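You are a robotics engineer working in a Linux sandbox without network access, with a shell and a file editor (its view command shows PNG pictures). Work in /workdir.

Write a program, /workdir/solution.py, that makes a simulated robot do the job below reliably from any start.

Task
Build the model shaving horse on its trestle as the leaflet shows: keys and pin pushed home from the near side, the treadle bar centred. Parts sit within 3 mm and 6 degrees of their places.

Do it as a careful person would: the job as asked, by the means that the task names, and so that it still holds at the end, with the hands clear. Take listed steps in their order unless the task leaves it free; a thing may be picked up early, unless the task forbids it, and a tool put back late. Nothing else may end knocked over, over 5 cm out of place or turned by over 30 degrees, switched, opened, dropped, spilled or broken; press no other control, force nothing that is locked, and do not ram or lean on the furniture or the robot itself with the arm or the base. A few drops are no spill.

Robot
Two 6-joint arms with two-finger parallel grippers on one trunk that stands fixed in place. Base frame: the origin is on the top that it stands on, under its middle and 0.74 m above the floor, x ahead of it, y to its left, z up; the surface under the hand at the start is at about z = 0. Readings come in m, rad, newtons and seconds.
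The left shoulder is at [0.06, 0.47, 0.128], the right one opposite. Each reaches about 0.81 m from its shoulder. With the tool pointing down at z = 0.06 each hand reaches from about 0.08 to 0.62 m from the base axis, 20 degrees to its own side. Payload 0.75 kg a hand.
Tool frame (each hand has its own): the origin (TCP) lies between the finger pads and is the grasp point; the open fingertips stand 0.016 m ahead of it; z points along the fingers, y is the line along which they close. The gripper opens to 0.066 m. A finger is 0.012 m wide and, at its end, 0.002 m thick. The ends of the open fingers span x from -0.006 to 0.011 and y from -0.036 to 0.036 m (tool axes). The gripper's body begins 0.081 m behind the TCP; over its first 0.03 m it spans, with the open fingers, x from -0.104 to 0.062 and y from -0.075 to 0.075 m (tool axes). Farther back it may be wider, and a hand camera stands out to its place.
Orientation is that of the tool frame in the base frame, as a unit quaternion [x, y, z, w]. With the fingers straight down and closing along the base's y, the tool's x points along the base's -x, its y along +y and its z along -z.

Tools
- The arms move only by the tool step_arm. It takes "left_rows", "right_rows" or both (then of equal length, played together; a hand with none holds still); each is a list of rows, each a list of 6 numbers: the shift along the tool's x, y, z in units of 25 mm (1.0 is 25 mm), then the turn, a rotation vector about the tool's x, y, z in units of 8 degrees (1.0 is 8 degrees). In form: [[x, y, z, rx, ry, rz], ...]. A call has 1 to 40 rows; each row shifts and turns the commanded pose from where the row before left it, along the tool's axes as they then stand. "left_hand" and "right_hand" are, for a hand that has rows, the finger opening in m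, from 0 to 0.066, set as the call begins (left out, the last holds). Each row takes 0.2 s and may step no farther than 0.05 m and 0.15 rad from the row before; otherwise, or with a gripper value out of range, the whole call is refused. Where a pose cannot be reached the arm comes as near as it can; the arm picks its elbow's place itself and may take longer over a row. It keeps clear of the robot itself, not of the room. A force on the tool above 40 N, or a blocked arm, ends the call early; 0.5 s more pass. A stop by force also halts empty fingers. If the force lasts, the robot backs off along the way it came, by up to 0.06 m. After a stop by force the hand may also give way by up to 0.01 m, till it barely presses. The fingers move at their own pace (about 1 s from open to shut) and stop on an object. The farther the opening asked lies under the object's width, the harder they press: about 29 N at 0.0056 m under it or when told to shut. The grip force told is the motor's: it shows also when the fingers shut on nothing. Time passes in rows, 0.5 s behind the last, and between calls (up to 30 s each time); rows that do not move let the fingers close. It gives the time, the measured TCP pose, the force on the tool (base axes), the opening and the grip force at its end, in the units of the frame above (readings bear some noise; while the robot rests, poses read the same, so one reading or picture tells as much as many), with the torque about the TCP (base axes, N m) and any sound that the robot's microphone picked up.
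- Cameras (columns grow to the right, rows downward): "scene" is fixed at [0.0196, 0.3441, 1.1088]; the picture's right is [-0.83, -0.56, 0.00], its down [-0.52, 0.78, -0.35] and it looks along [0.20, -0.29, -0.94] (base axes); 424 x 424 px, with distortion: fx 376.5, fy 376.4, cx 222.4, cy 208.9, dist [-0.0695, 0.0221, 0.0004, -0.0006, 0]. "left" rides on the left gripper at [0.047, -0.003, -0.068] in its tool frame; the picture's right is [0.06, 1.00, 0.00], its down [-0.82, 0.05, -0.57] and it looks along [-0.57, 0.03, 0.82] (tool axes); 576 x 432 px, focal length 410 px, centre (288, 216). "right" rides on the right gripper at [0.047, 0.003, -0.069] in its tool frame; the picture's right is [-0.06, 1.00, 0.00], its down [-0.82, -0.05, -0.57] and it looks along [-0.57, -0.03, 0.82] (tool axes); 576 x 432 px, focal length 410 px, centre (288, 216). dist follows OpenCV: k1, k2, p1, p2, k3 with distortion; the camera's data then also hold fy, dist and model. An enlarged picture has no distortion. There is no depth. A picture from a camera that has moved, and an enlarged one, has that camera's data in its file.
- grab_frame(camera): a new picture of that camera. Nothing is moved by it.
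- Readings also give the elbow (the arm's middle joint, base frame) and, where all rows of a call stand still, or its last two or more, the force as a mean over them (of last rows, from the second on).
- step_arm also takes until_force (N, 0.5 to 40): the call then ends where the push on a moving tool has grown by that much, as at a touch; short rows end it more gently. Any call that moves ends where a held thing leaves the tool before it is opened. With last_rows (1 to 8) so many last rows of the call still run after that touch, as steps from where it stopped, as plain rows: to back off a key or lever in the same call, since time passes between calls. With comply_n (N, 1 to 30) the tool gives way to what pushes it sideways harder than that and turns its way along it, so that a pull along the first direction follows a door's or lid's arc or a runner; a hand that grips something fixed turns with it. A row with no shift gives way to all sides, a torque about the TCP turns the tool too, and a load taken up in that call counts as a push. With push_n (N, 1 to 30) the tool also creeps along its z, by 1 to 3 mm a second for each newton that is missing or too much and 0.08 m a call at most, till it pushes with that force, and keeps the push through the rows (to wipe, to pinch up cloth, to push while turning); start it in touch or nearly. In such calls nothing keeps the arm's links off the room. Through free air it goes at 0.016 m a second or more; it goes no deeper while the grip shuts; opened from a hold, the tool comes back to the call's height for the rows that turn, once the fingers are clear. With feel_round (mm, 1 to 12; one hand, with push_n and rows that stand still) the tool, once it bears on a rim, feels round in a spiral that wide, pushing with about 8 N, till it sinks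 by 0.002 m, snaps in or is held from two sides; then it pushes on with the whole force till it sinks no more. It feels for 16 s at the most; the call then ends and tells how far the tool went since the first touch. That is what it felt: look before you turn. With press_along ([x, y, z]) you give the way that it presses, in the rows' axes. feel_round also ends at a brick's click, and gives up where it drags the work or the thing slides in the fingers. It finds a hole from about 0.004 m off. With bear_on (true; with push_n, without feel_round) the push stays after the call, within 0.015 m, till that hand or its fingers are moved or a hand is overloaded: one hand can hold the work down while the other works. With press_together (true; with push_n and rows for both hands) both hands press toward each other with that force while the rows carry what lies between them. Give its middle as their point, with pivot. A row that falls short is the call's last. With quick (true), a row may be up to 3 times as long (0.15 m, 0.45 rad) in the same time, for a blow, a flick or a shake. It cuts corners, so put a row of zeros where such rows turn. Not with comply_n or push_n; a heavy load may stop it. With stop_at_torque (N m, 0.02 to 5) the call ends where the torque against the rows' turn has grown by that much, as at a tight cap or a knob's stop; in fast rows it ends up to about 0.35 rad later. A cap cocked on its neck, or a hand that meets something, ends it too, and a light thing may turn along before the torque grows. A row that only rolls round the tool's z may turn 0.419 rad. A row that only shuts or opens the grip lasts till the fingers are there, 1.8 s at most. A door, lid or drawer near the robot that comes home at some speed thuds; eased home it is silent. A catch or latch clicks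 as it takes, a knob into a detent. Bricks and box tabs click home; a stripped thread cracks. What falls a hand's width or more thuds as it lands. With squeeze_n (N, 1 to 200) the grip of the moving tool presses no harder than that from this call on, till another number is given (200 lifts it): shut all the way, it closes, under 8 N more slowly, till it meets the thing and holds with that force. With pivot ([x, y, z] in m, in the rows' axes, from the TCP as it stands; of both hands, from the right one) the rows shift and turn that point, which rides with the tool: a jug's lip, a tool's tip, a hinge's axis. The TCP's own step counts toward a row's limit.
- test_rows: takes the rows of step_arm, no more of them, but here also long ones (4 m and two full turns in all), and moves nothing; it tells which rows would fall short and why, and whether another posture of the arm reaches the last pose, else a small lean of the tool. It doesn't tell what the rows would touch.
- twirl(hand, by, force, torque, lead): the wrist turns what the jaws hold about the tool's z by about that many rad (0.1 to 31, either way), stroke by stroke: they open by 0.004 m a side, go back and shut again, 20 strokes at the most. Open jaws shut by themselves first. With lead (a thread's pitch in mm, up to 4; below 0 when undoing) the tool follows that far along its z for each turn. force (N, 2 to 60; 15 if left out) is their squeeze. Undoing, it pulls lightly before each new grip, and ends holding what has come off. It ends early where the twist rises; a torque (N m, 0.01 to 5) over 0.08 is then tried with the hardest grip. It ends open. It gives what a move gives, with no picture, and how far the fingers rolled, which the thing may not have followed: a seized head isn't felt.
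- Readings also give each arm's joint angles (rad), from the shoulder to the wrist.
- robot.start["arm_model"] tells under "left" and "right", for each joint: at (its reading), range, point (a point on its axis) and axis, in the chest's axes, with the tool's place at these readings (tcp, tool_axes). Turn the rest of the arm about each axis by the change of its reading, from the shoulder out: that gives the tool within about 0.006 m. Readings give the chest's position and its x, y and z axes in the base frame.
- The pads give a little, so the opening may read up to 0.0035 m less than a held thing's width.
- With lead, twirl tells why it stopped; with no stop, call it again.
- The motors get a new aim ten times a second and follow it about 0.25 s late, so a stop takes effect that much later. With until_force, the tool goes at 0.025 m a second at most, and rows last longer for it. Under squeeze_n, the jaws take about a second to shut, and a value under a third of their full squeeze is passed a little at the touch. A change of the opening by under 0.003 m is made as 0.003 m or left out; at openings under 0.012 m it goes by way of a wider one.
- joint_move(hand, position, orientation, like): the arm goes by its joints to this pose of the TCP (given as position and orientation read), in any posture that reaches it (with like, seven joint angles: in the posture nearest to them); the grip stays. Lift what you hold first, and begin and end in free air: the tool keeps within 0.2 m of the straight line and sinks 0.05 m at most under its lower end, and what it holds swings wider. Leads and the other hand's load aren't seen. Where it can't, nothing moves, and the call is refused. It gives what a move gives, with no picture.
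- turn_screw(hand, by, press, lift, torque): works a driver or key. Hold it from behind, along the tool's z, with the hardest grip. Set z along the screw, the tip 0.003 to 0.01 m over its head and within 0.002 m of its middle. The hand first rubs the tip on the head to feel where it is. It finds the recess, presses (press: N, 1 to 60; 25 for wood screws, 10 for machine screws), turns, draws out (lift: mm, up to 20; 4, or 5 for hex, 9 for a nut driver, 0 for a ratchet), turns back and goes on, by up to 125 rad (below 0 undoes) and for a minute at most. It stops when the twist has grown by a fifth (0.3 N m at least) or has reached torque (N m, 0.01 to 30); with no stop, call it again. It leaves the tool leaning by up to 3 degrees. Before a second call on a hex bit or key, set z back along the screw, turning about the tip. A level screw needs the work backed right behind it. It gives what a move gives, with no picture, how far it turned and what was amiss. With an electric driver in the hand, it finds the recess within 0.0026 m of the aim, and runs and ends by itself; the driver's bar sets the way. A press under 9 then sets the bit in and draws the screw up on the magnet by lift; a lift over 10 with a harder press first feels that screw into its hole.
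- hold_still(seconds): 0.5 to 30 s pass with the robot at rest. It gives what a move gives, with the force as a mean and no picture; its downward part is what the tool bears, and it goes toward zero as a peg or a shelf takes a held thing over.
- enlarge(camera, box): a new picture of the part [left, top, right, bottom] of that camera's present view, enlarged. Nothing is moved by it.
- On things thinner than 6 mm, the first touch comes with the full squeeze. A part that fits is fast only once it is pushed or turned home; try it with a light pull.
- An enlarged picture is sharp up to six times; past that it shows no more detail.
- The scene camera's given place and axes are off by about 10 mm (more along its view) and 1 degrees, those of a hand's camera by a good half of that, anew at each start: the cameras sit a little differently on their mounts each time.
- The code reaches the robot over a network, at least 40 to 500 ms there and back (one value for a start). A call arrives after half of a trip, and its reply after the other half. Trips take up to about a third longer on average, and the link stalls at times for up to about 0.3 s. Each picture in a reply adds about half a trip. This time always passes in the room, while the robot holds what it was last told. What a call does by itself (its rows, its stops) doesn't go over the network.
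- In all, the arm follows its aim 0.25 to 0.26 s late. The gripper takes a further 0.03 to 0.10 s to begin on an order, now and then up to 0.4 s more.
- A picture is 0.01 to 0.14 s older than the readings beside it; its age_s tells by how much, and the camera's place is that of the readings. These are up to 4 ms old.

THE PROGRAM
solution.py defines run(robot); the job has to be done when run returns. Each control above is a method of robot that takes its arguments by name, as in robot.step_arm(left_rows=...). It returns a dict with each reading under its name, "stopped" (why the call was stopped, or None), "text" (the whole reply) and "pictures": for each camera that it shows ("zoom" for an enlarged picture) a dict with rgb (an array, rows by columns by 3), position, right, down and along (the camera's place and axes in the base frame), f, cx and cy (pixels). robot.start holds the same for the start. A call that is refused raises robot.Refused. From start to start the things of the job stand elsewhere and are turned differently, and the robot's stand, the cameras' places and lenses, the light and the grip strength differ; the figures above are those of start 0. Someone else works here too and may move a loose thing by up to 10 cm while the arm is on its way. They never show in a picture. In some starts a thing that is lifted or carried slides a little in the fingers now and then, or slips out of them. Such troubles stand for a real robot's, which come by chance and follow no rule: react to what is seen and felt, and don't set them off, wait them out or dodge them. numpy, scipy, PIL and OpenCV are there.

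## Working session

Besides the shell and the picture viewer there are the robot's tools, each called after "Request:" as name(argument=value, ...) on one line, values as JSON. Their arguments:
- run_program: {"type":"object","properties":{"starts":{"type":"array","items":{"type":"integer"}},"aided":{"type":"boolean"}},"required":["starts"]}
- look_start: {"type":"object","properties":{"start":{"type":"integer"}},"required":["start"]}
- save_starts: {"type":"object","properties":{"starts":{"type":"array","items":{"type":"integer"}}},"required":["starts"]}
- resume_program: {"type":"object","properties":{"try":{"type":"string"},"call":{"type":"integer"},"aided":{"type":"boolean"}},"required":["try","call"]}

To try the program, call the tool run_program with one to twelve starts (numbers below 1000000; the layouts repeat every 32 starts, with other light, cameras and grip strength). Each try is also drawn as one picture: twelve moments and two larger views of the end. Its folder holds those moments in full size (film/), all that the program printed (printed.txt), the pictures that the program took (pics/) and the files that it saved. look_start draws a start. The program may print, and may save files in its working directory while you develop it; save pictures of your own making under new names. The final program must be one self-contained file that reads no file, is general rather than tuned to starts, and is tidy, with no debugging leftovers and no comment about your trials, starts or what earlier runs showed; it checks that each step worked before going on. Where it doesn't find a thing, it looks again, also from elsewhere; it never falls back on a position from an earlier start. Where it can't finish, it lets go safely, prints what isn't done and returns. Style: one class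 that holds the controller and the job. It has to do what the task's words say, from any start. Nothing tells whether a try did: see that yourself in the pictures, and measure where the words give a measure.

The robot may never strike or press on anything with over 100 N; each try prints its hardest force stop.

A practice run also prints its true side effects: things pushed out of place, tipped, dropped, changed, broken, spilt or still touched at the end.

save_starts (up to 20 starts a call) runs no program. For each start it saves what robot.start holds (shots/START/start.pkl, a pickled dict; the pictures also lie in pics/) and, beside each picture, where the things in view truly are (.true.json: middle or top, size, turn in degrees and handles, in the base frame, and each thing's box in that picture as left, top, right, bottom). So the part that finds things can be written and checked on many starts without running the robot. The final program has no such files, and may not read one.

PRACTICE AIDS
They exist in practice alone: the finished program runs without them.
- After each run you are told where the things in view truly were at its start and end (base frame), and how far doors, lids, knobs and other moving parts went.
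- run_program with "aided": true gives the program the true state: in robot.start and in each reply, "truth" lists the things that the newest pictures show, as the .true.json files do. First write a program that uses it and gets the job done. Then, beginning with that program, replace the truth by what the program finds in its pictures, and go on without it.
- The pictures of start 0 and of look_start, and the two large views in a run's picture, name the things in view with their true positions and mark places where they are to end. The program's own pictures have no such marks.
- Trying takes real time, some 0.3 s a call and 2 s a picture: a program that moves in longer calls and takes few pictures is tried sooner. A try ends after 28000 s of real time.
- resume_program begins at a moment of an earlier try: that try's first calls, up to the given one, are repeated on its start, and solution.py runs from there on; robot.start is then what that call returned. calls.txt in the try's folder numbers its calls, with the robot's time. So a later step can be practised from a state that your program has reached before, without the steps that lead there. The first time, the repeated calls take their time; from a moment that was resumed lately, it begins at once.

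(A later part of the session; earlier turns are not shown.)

```bash
cd /workdir && ./lg 032_start97 0 330 | grep -v -E "build|approach" | cut -c1-135; ./tr 032_start97 | head -6
```

```text
0 > explore
54 learn_arms [36.1 3.6] -93.9 (28s)
54 find_walls [75.6 64.8] 
54 find bridge:loose@[28.9 46.6 0.3] (6s)
54 find slotted block:loose@[39.1 40.8 -0.1] 
54 find pin rest:loose@[34.9 -30.1 -0.2] 
54 find lever:loose@[39.8 34.8 0.8] 
54 find seat:loose@[46.2 -39.1 0.1] 
54 find head:loose@[46.8 -23.8 0.] (7s)
54 find pad:loose@[10.1 29.4 -0.] 
54 find riser:loose@[59. 31.9 -0.1] (11s)
54 find riser:loose@[63.3 40.1 -0.1] (9s)
54 find treadle bar:loose@[34.8 -26. 1.6] (7s)
54 find pin:loose@[34.7 -21.7 1.7] 
54 find key:loose@[45.1 -47.2 0.5] 
54 find key:loose@[15.8 -34. 0.5] 
54 find key:loose@[23.5 -28.9 0.5] 
54 < explore (175s)
55 === checkpoint 55 riser
55 plan riser:loose@[59. 31.9 -0.1] L cost 0.4 at [0. 0. 78.] z [0.1 0. -1.] w 18 side 1 end 0 
55 plan riser:loose@[63.3 40.1 -0.1] L cost 0.5 at [0. 0. 78.] z [0.3 -0. -1.] w 18 side 1 end 0 
55 > inspect riser:loose@[59. 31.9 -0.1]
58 locate #1 sh 0.79 col 0.86 m 142 d [0.3 -0.1 -0.][0.1 0.1 0.2] arm [-0.3 0.2 0.2][-0.3 -0.2 -0.] 
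58 locate #2 sh 0.83 col 0.86 m 148 d [0.5 -0.1 -0.][0.1 0.1 0.2] arm [-0.5 0.2 0.2][-0.2 -0.3 -0.] 
60 MOUTH 0.10 eye [0.4 0.3 0.2] face [0.6 0.3 0.1] #3
60 < inspect (6s)
60 plan riser:loose@[59.1 31.9 -0.1] L cost 0.5 at [0. 0. 78.] z [0. 0. -1.] w 14 side 1 end 0 
60 > pick L riser:loose@[59.1 31.9 -0.1]
63 locate #4 sh 0.85 col 0.93 m 114 d [0.4 0.5 0.][-0.1 0.1 -0.3] arm [-0.6 -0.6 -0.3][0.2 -0.5 0.] 
72 glide L by [0.7 -0.2 -20.6] left [0.2 -0.4 -1.1][0. 0.1 -0.1] 
73 locate #5 sh 0.80 col 0.91 m 154 d [0. 0.1 -0.][-0. 0. 0.1] arm [-0.1 -0.2 0.4][0.1 -0. -0.] 
77 squeeze gap 13.4 
78 glide L by [0. 0. 40.] left [0.9 -0. 0.9][-0.2 -0.3 0.2] 
79 fit_grip sh 0.80 gap 13.4 [-0.3 0.5 0.1][-0.4 -0. -0.3]#6 
79 < pick (14s)
81 look_on eye [15.7 -16. 3.8] (8s)
82 fit_camera R sh 0.71 [0.7 2.8 1.3][-0.4 -0.1 0.6] 
83 > insert L
85 fit_grip sh 0.74 gap 12.9 [0.4 -0.4 7.3][0.2 -0.6 -0.9]#7 
85 fit_camera L sh 0.90 [0.6 -0.1 0.6][0.1 -0. -0.1] 
85 fit_load sh 0.71 [-1.2 1.6 -1.4][-0.1 -0.3 0.6] 
85 A #8 sh 0.74/0.72 [167. 203.][194. 334.] arm [-0.9 1. -0.7][-0.2 -0.2 0.2] 
85 depth 29.4 off [-6.1 -0.3 0.] ang [0.2 -0. 1.] 
97 fit_load sh 0.72 [-1.1 1.6 -0.3][-0.2 -0.4 -0.2] 
97 A #9 sh 0.72/0.70 [146. 213.][183. 309.] arm [-0.4 0.5 0.][0. -0. 0.] 
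97 depth 19.6 off [-0.3 -0.3 0.] ang [0.1 -0. -0.4] 
98 glide L by [0. 0. -10.6] left [-0.4 0.6 -5.5][0.1 0.3 0.1] 
100 fit_grip sh 0.73 gap 12.9 [0.8 -0.8 -0.4][0.6 0.6 -0.9]#10 
100 fit_load sh 0.69 [0.1 0.7 -0.2][-0.3 0.1 -0.8] (13s)
100 A #11 sh 0.73/0.70 [164. 215.][180. 307.] arm [0.4 -0. -0.1][-0.1 0.1 -0.2] (13s)
100 depth 14.9 off [-0.3 0. 0.] ang [-0.4 0.6 -0.2] 
112 fit_load sh 0.74 [-1. -0.4 0.2][0.4 -0.7 0.1] 
112 A #12 sh 0.73/0.73 [157. 224.][182. 299.] arm [-0.5 -0.6 0.2][0.2 -0.1 0.1] 
112 depth 17.8 off [0.4 -0.4 0.] ang [0.4 0.4 -0.] 
113 glide L by [0. 0. -8.8] left [0.1 -0.7 0.1][-0.1 0.1 0.1] 
115 fit_load sh 0.70 [0.3 1.1 0.2][-0.8 0.2 -0.1] 
115 A #13 sh 0.72/0.70 [163. 217.][183. 297.] arm [0.3 0.5 -0.1][-0. 0.2 -0.] 
115 depth 9.1 off [-0.5 -0.4 0.] ang [0.3 0.1 -0.2] 
116 glide L by [0.9 -0.4 -15.] left [-0.1 0.3 -6.5][0.2 0.2 0.2] 
118 fit_grip sh 0.75 gap 12.9 [1.6 -0.7 -0.][0.5 1.3 -0.2]#14 
118 fit_load sh 0.74 [-1.4 1.5 0.4][-1. -0.5 0.2] 
118 A #15 sh 0.72/0.72 [145. 212.][171. 258.] arm [-0.5 0.2 0.5][-0. -0.1 0.1] 
118 depth 1.4 off [-0.6 -0.3 0.] ang [-0.3 0.7 -0.] 
119 glide L by [-0.2 0.5 -7.4] left [0.7 -0.3 -7.4][0.7 0.6 0.] 
121 A #16 sh 0.73/0.74 [154. 216.][178. 259.] arm [-0. 0.1 0.1][0.1 0. 0.] 
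121 depth 1.6 off [-0.4 -0. 0.] ang [0.2 0.1 0.1] 
122 glide L by [0.4 -0.2 -7.5] left [-0.1 -0.1 -7.3][0.5 0.5 -0.] 
124 fit_grip sh 0.77 gap 12.9 [1.4 -0.9 -0.][0.7 1.2 -0.2]#17 
124 fit_load sh 0.76 [-0.7 1. 0.1][-0.9 -0.3 0.] 
124 A #18 sh 0.73/0.74 [150. 217.][176. 262.] arm [-0.5 0.4 -0.2][-0.1 -0.1 0.] 
124 depth 1.4 off [-0.7 -0.4 0.] ang [-0.1 0.3 0.2] 
125 glide L by [0.3 -0.3 -7.4] left [0.4 0.4 -7.3][0.6 0.4 0.1] 
127 fit_grip sh 0.76 gap 13.1 [2.5 -0.7 -0.2][0.5 2.1 -0.5]#19 
127 A #20 sh 0.73/0.74 [155. 215.][173. 262.] arm [0.2 0.1 0.2][0. 0. 0.] 
127 depth 1.4 off [-0.6 -0.2 0.] ang [-0. 1. 0.4] 
128 glide L by [0.1 0.9 -7.4] left [1.2 -0.6 -7.4][0.5 0.8 0.] 
130 A #21 sh 0.74/0.74 [157. 213.][179. 262.] arm [-0. -0.2 -0.][0.1 0.1 -0.] 
130 depth 1.4 off [-0.3 0. 0.] ang [0.8 0.1 0.1] 
131 glide L by [1.1 -0.2 -7.4] left [0.5 0.3 -7.1][0.5 0.6 -0.1] 
133 fit_load sh 0.73 [-0.7 1.2 0.1][0.4 -0. 0.3] 
133 A #22 sh 0.74/0.73 [144. 213.][175. 272.] arm [-0.1 0.6 0.4][0.1 0.1 0.1] 
133 depth 1.7 off [-0.2 0.2 0.] ang [0.1 0.1 0.2] 
134 glide L by [-0. -0.1 -7.7] left [-0.3 -0.3 -7.4][0.6 0.8 -0.3] 
136 fit_grip sh 0.78 gap 13.4 [1.4 -1.1 -0.2][0.8 1.1 -0.7]#23 
136 A #24 sh 0.74/0.74 [158. 214.][190. 264.] arm [-0.2 -0.1 0.1][-0.1 -0.1 -0.1] 
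136 depth 1.6 off [-0.3 0.1 0.] ang [-0. 0.1 0.5] 
137 glide L by [-0.1 -0.1 -7.6] left [0.1 -0.3 -7.4][0.6 0.5 -0.] 
139 fit_grip sh 0.78 gap 13.3 [1.6 -0.7 -0.2][0.5 1.3 -0.5]#25 
139 A #26 sh 0.74/0.73 [150. 215.][189. 266.] arm [0. 0.2 0.1][-0.1 -0. 0.] 
139 depth 1.6 off [-0.4 0. 0.] ang [0. 0. 0.3] 
140 glide L by [0. -0.3 -7.6] left [0.2 -0.4 -7.7][0.6 0.6 -0.1] 
142 fit_grip sh 0.79 gap 13.4 [0.9 -0.7 0.][0.5 0.8 -0.4]#27 
142 A #28 sh 0.75/0.74 [150. 217.][192. 274.] arm [0.2 0. 0.1][0.1 0.1 -0.1] 
142 depth 1.7 off [-0.1 0.2 0.] ang [0.1 -0. 0.1] 
143 glide L by [-0.1 -0.2 -7.7] left [-0.2 -0.3 -7.7][0.5 0.5 -0.] 
145 A #29 sh 0.76/0.75 [160. 217.][196. 274.] arm [-0.2 0.1 0.1][0. 0. -0.1] 
145 depth 1.7 off [0. 0.4 0.] ang [0.2 -0.2 -0.1] 
146 glide L by [-0.1 -0.3 -7.7] left [0.1 -0.5 -7.7][0.5 0.5 -0.4] 
148 A #30 sh 0.76/0.75 [160. 216.][200. 277.] arm [0. -0.1 0.1][-0. -0. -0.] 
148 depth 1.8 off [-0. 0.3 0.] ang [0.3 -0.2 0.2] 
149 glide L by [0.1 -0.4 -7.8] left [0.3 -0.3 -7.8][0.4 0.6 -0.1] 
151 A #31 sh 0.76/0.75 [161. 217.][201. 277.] arm [0. -0. 0.][-0. 0. -0.] 
151 depth 1.8 off [-0. 0.3 0.] ang [0.4 -0.2 0.1] 
152 glide L by [0.3 -0.3 -7.8] left [0.5 -0.5 -7.8][0.4 0.5 -0.] 
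154 A #32 sh 0.76/0.75 [160. 215.][204. 279.] arm [0.1 -0.2 -0.1][0. -0. -0.] 
154 depth 1.8 off [-0.2 0.2 0.] ang [0.5 -0.1 0.1] 
155 glide L by [0.4 -0.3 -7.8] left [0.3 -0.2 -7.8][0.4 0.4 -0.] 
157 A #33 sh 0.76/0.76 [162. 214.][208. 274.] arm [0. 0. -0.1][-0. -0. 0.] 
157 depth 1.7 off [-0.2 0.2 0.] ang [0.4 0. 0.1] 
158 glide L by [0.3 -0.2 -7.7] left [1. -0.5 -7.7][0.4 0.8 -0.2] 
160 A #34 sh 0.75/0.76 [159. 211.][207. 259.] arm [-0. -0.1 -0.2][-0.1 -0.1 -0.] 
160 depth 1.5 off [-0.2 0. 0.] ang [0.9 0. 0.2] 
161 glide L by [1.3 -0.3 -7.4] left [1.6 -0.3 -7.5][0.7 0.7 -0.2] 
163 fit_grip sh 0.84 gap 13.8 [1.5 0.7 -0.1][-0.5 1.1 0.3]#35 
163 A #36 sh 0.75/0.75 [143. 214.][211. 262.] arm [-0.1 0.1 -0.1][-0. 0. 0.1] 
163 depth 1.5 off [-0.4 -0.1 0.] ang [1.2 0.2 0.1] 
164 glide L by [1.9 -0.3 -7.5] left [2. -0.5 -7.9][0.6 0.6 -0.1] 
166 fit_grip sh 0.86 gap 13.4 [1.2 1. 0.1][-0.8 1. 0.]#37 
166 A #38 sh 0.75/0.76 [149. 213.][213. 267.] arm [0.1 -0. -0.3][0. -0. -0.1] 
166 depth 1.6 off [-0.4 -0.1 0.] ang [1.5 0.1 0.2] 
167 glide L by [2.2 -0.3 -7.6] left [1.2 -0.2 -7.2][0.7 0.7 -0.] 
169 A #39 sh 0.76/0.76 [147. 214.][212. 268.] arm [-0.1 0.4 0.2][-0. 0. 0.1] 
169 depth 1.4 off [-0.4 -0.1 0.] ang [0.8 0. 0.1] 
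170 glide L by [1.2 -0.4 -7.4] left [0.7 -0.5 -7.4][0.6 0.6 -0.3] 
172 A #40 sh 0.75/0.76 [148. 211.][204. 268.] arm [-0.1 0.1 -0.][0.1 0. -0.1] 
172 depth 1.4 off [-0.4 -0.1 0.] ang [0.4 0.1 0.1] 
173 glide L by [0.6 -0.3 -7.4] left [0.5 -0.3 -7.2][0.5 0.4 -0.4] 
175 A #41 sh 0.75/0.75 [145. 212.][210. 266.] arm [-0.2 0. 0.1][0. -0.1 0.] 
175 depth 1.3 off [-0.4 -0.1 0.] ang [0.3 0.2 0.3] 
176 glide L by [0.6 -0.1 -7.3] left [0.8 -0.4 -7.4][0.6 0.4 -0.2] 
178 A #42 sh 0.75/0.75 [150. 212.][208. 266.] arm [0. -0. -0.1][-0. 0.1 0.] 
178 depth 1.3 off [-0.3 -0. 0.] ang [0.5 0.2 0.2] 
179 glide L by [0.7 -0.1 -7.3] left [0.7 -0.2 -7.3][0.4 0.5 -0.2] 
181 A #43 sh 0.75/0.76 [151. 214.][207. 266.] arm [-0.2 0.2 -0.][-0. 0. 0.1] 
181 depth 1.4 off [-0.4 -0.1 0.] ang [0.5 0.2 0.2] 
182 glide L by [0.8 -0.2 -7.4] left [0.9 -0.4 -7.3][0.5 0.6 -0.4] 
184 A #44 sh 0.75/0.76 [152. 214.][204. 268.] arm [-0.3 0.1 -0.][-0. -0.1 0.] 
184 depth 1.4 off [-0.5 -0.2 0.] ang [0.7 0. 0.4] 
185 glide L by [1.2 -0.5 -7.4] left [1.1 -0.7 -7.3][0.7 0.3 -0.2] 
187 fit_grip sh 0.87 gap 13.8 [1.1 0.4 -0.1][-0.4 1. -0.1]#45 
187 A #46 sh 0.75/0.76 [154. 212.][194. 269.] arm [0.1 -0.2 0.][0. 0. -0.1] 
187 depth 1.3 off [-0.3 -0.1 0.] ang [0.7 0.1 0.3] 
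188 glide L by [1. -0.2 -7.3] left [1. -0.1 -7.4][0.3 0.6 -0.3] 
190 A #47 sh 0.76/0.77 [157. 215.][192. 269.] arm [-0.1 0.1 -0.1][0. -0. 0.] 
190 depth 1.4 off [-0.4 -0.1 0.] ang [0.6 0.2 0.2] 
191 glide L by [1. -0.1 -7.4] left [0.9 -0.3 -7.3][0.5 0.4 -0.4] 
193 A #48 sh 0.75/0.76 [153. 213.][187. 270.] arm [-0.2 0.3 0.1][-0. 0. 0.] 
193 depth 1.4 off [-0.4 -0.1 0.] ang [0.6 -0. 0.4] 
194 glide L by [1. -0.5 -7.4] left [0.2 0.4 -7.][0.8 0.5 -0.6] 
196 fit_grip sh 0.86 gap 13.9 [2. -0.5 -1.][0.8 1.7 0.6]#49 
196 A #50 sh 0.75/0.76 [162. 212.][175. 269.] arm [0. -0. -0.2][-0. -0. -0.] 
196 depth 1.3 off [-0.4 -0. 0.] ang [-0. 0.8 -0.2] 
197 glide L by [0. 0.7 -7.4] left [1.3 -0.2 -7.1][0.4 0.5 -0.2] 
199 fit_grip sh 0.86 gap 13.8 [0.8 0.7 -0.3][-0.5 0.7 0.4]#51 
199 fit_load sh 0.75 [-0.7 0.7 0.4][-0.6 -0.3 -0.1] 
199 A #52 sh 0.76/0.78 [160. 219.][165. 272.] arm [-0.4 0.3 0.2][0. -0.1 0.] 
199 depth 1.6 off [-0.4 -0.1 0.] ang [1.2 0.2 -0.] 
200 glide L by [1.8 -0.3 -7.6] left [1.1 -0.2 -7.3][0.6 0.7 -0.4] 
202 fit_grip sh 0.85 gap 13.8 [1.3 -0.1 -0.5][0.2 1.2 0.3]#53 
202 A #54 sh 0.75/0.76 [156. 213.][164. 269.] arm [0.2 0. -0.2][-0.1 0.1 -0.] 
202 depth 1.3 off [-0.3 -0.1 0.] ang [0.4 0.3 0.1] 
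203 glide L by [0.7 -0. -7.3] left [-0.1 0.1 -7.2][0.5 0.3 -0.4] 
205 fit_grip sh 0.85 gap 13.8 [1.3 -0.4 -0.5][0.4 1.2 0.2]#55 
205 fit_load sh 0.73 [-1. 1. 0.][-0.8 -0.3 0.1] 
205 A #56 sh 0.74/0.75 [157. 206.][159. 270.] arm [-0.5 0.1 -0.][0. -0. 0.1] 
205 depth 1.2 off [-0.6 -0.1 0.] ang [0.1 0.7 0.] 
206 glide L by [0.3 0.3 -7.2] left [0.5 0.2 -6.8][0.4 0.5 -0.3] 
208 fit_grip sh 0.84 gap 13.9 [1.3 -0.4 -0.8][0.4 1.2 0.]#57 
208 fit_load sh 0.73 [-0.4 1.1 0.1][-0.9 -0.2 0.1] 
208 A #58 sh 0.74/0.75 [157. 207.][146. 270.] arm [0.1 -0.1 0.2][0. 0.1 0.] 
208 depth 1.3 off [-0.5 0.2 0.] ang [0.2 0.8 0.1] 
209 glide L by [0.1 0.7 -7.3] left [-0.1 1. -6.8][0.5 0.1 -0.3] 
211 fit_grip sh 0.85 gap 13.9 [1.9 0. -1.4][0.2 1.7 0.4]#59 
211 fit_load sh 0.70 [-0.2 0.8 -0.][-0.7 -0. 0.] 
211 A #60 sh 0.75/0.77 [167. 209.][145. 270.] arm [-0.1 0.1 -0.2][-0. -0.1 0.] 
211 depth 1.2 off [-0.5 0.3 0.] ang [0.2 1.2 0.1] 
211 < insert (126s)
211 depth 1.2 off [-0.5 0.3 0.] ang [0.2 1.2 0.1] 
211 > release L started
215 glide L by [-2.9 14.9 37.] left [1. 0.5 -1.5][-0. 0.2 -0.4] 
215 < release 
217 find_depth #61 sh 0.73 [135. 199.] depth 0.7 
217 depth 0.7 off [-0.7 -0.1 0.] ang [-0.1 0.3 0.6] 
217 check riser:built@[36.9 19.4 9.2] depth 0.7 
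218 === checkpoint 218 riser
218 > inspect riser:loose@[63.3 40.1 -0.1]
221 locate #62 sh 0.81 col 0.91 m 136 d [0.2 0.2 0.][-0.1 0.1 0.3] arm [-0.3 -0.2 -1.][0.1 -0.2 -0.1] 
221 locate #63 sh 0.87 col 0.90 m 150 d [0.3 0.2 0.][-0.1 0.2 0.3] arm [-0.5 -0.2 -0.9][0.1 -0.3 -0.1] 
223 MOUTH 0.00 eye [0.5 0.4 0.2] face [0.6 0.4 0.1] #64
223 < inspect (8s)
223 plan riser:loose@[63.3 40.1 -0.1] L cost 0.6 at [0. 0. 78.] z [0.1 -0. -1.] w 18 side 1 end 0 
223 > pick L riser:loose@[63.3 40.1 -0.1]
226 locate #65 sh 0.83 col 0.94 m 116 d [-0.1 0.1 0.][-0.1 0. -0.1] arm [0.1 -0.1 -0.5][0.2 -0.1 0.] 
233 glide L by [3.1 -0.4 -19.9] left [-0.6 0.4 -1.][-0.1 0.2 0.1] 
234 locate #66 sh 0.81 col 0.96 m 161 d [0.2 0. -0.][0. -0. 0.] arm [-0.1 -0. 0.1][-0. 0.2 -0.] 
238 squeeze gap 17.2 
239 glide L by [0. 0. 40.] left [-1.6 1. -0.6][0.2 0.5 0.] 
240 fit_grip sh 0.72 gap 17.2 [0.3 0.3 -0.1][-0.2 -0.2 0.3]#67 
240 < pick (13s)
242 look_on eye [-5.5 -20.4 9.2] (8s)
243 fit_camera R sh 0.78 [-3.3 2.8 1.][-0.1 -0. 0.] 
245 > insert L
247 fit_camera L sh 0.81 [-3.9 1.6 0.7][0.7 -0.5 -0.3] 
247 fit_load sh 0.77 [-0.2 1.9 0.1][-1.2 -0.7 0.2] 
247 A #68 sh 0.79/0.74 [184. 225.][250. 462.] arm [0.2 1.6 0.1][-0.8 0.1 0.2] 
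247 depth 39.2 off [0.1 4.3 0.] ang [2.3 -1.1 -0.1] 
261 fit_grip sh 0.80 gap 16.8 [-0.6 0. 5.9][0. -1.1 -0.]#69 
261 A #70 sh 0.77/0.73 [176. 237.][187. 444.] arm [0.2 0.2 -0.3][-0.2 -0. -0.] 
261 depth 9.8 off [-0.4 -0.2 0.] ang [-0.5 -0.2 0.5] 
262 glide L by [-0.5 -0.6 -13.8] left [0.1 -0.6 -4.6][0.3 0.2 0.1] 
264 A #71 sh 0.79/0.73 [165. 217.][183. 432.] arm [-0.3 -0.9 0.2][0.6 -0.2 -0.2] 
264 depth 0.9 off [-0.1 0.2 0.] ang [0.4 0.4 -0.3] 
264 < insert (17s)
264 depth 0.9 off [-0.1 0.2 0.] ang [0.4 0.4 -0.3] 
264 > release L started
268 glide L by [4.7 -0.8 39.7] left [-1.3 -0.1 0.][-0.3 -0. 0.1] 
268 < release 
270 find_depth #72 sh 0.80 [149. 256.] depth 0.5 
270 depth 0.5 off [-0.2 0.3 0.] ang [-0.1 0.5 -0.6] 
270 check riser:built@[36.5 13.4 9.1] depth 0.5 
271 === checkpoint 271 bridge
271 > inspect bridge:loose@[28.9 46.6 0.3]
274 locate #73 sh 0.92 col 0.95 m 137 d [1.2 0.1 0.][0. 0.3 0.1] arm [-1.2 -0.1 -0.9][-0.2 -0.6 -0.] 
274 locate #74 sh 0.84 col 0.95 m 113 d [1.1 -0.9 0.][0. 0.3 0.1] arm [-1.1 0.9 -0.5][0.2 -0.6 0.2] 
274 < inspect 
274 plan bridge:loose@[29. 46.6 0.3] L cost 0.9 at [-45. 0. 17.] z [0. 0. -1.] w 44 side 1 end 0 
274 > pick L bridge:loose@[29. 46.6 0.3]
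277 locate #75 sh 0.09 col -0.93 m 2 d [-1.6 -0.1 0.][0. 0. 1.6] arm [1.6 0.1 -0.8][0. -0.2 -0.] 
277 < pick False 
283 find_trestle #76 sh 0.88 [36.1 3.5] -93.9 (7s)
284 === checkpoint 284 bridge
284 > search bridge:lost@[29. 46.6 0.3]
289 find bridge:loose@[23.6 49.5 0.4] 
289 < search 
289 > inspect bridge:loose@[23.6 49.5 0.4]
292 locate #77 sh 0.94 col 0.96 m 230 d [0.8 0.3 0.][-0.1 0.3 0.1] arm [-0.8 -0.3 -0.1][0.2 -0.7 -0.] 
292 locate #78 sh 0.82 col 0.96 m 184 d [1.1 -1.3 0.][0. 0.3 0.4] arm [-1.1 1.3 -0.4][0.3 -0.8 0.2] 
292 < inspect 
292 plan bridge:loose@[23.7 49.5 0.4] L cost 1.1 at [-45.9 0. 16.9] z [0. -0.1 -1.] w 44 side 1 end 0 
292 > pick L bridge:loose@[23.7 49.5 0.4]
295 locate #79 sh 0.91 col 0.93 m 257 d [-0.1 1.2 -0.][-0.1 0.2 0.] arm [0.1 -1.2 0.7][0.2 -0.8 -0.] 
298 glide L by [0.4 -3. -19.8] left [0.7 0.5 -1.][0. -0.1 -0.2] 
299 locate #80 sh 0.87 col 0.96 m 237 d [0.1 -0.1 -0.][-0.1 0. 0.3] arm [-0.1 0.1 0.7][0.3 -0.1 -0.] 
303 squeeze gap 43.3 
304 glide L by [0. 0. 40.] left [-0.1 0.6 -1.6][-0.2 0.1 -0.3] 
305 fit_grip sh 0.89 gap 43.3 [-0.6 -0.3 0.6][0.1 -0.3 0.4]#81 
305 < pick (10s)
307 look_on eye [7.8 -29.5 6.2] (7s)
308 fit_camera R sh 0.66 [-2. -1.1 1.2][-0.1 -0.3 -0.2] 
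309 > insert L
311 fit_camera False L #82 sh 0.00 [0. 0. 0.][0. 0. 0.] 
311 A #83 sh 0.78/0.81 [252. 188.][0. 467.] arm [-0.2 -1.3 -0.3][0.6 0.2 -1.] 
311 depth 63.9 off [-2. 3.6 0.] ang [-1.1 1.2 -1.1] 
317 fit_load sh 0.80 [1.3 -7.3 0.4][-0.3 -0.7 0.6] 
317 A #84 sh 0.79/0.84 [253. 289.][0. 377.] arm [1.4 -7.6 0.3][-0.2 -0.7 0.6] 
317 depth 47.2 off [6.9 2.1 0.] ang [0.9 0. 0.5] 
325 fit_load sh 0.77 [0.2 -1. -0.6][-0.2 0. -0.3] 
325 A #85 sh 0.78/0.82 [257. 274.][0. 374.] arm [-0. -1.1 -0.6][-0.2 0.1 -0.3] 
325 depth 46.8 off [1.1 0.4 0.] ang [-0.1 -0.1 -0.4] 
55 [353.  33.] -94.0
218 [354.  33.] -94.0 riser[-154  0 136]0/0
271 [354.  33.] -94.0 riser[-154  0 136]0/0 riser[-94 -1 136]0/0
284 [354.  33.] -94.0 riser[-154  0 136]0/0 riser[-94 -1 136]0/0
477 [354.  33.] -94.0 riser[-153  0 136]0/2 riser[-93 -1 136]0/1 bridge[-68  0 146]0/3
509 [354.  33.] -94.0 riser[-152  0 137]0/3 riser[-93 -1 137]0/3 bridge[-67  0 146]0/4
```

```bash
cd /workdir; ls; wc -l src/*.py dev/hook.py
```

```text
dev
lg
mk.sh
ov
pics
runs
shots
solution.py
src
start0
tr
   228 src/a_geometry.py
   119 src/b_models.py
   187 src/c_vision.py
   160 src/c_vision2.py
   217 src/d_arm.py
   262 src/f_class.py
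   243 src/g_survey.py
   130 src/h_plan.py
   183 src/i_measure.py
   280 src/j_work.py
   134 dev/hook.py
  2143 total
```

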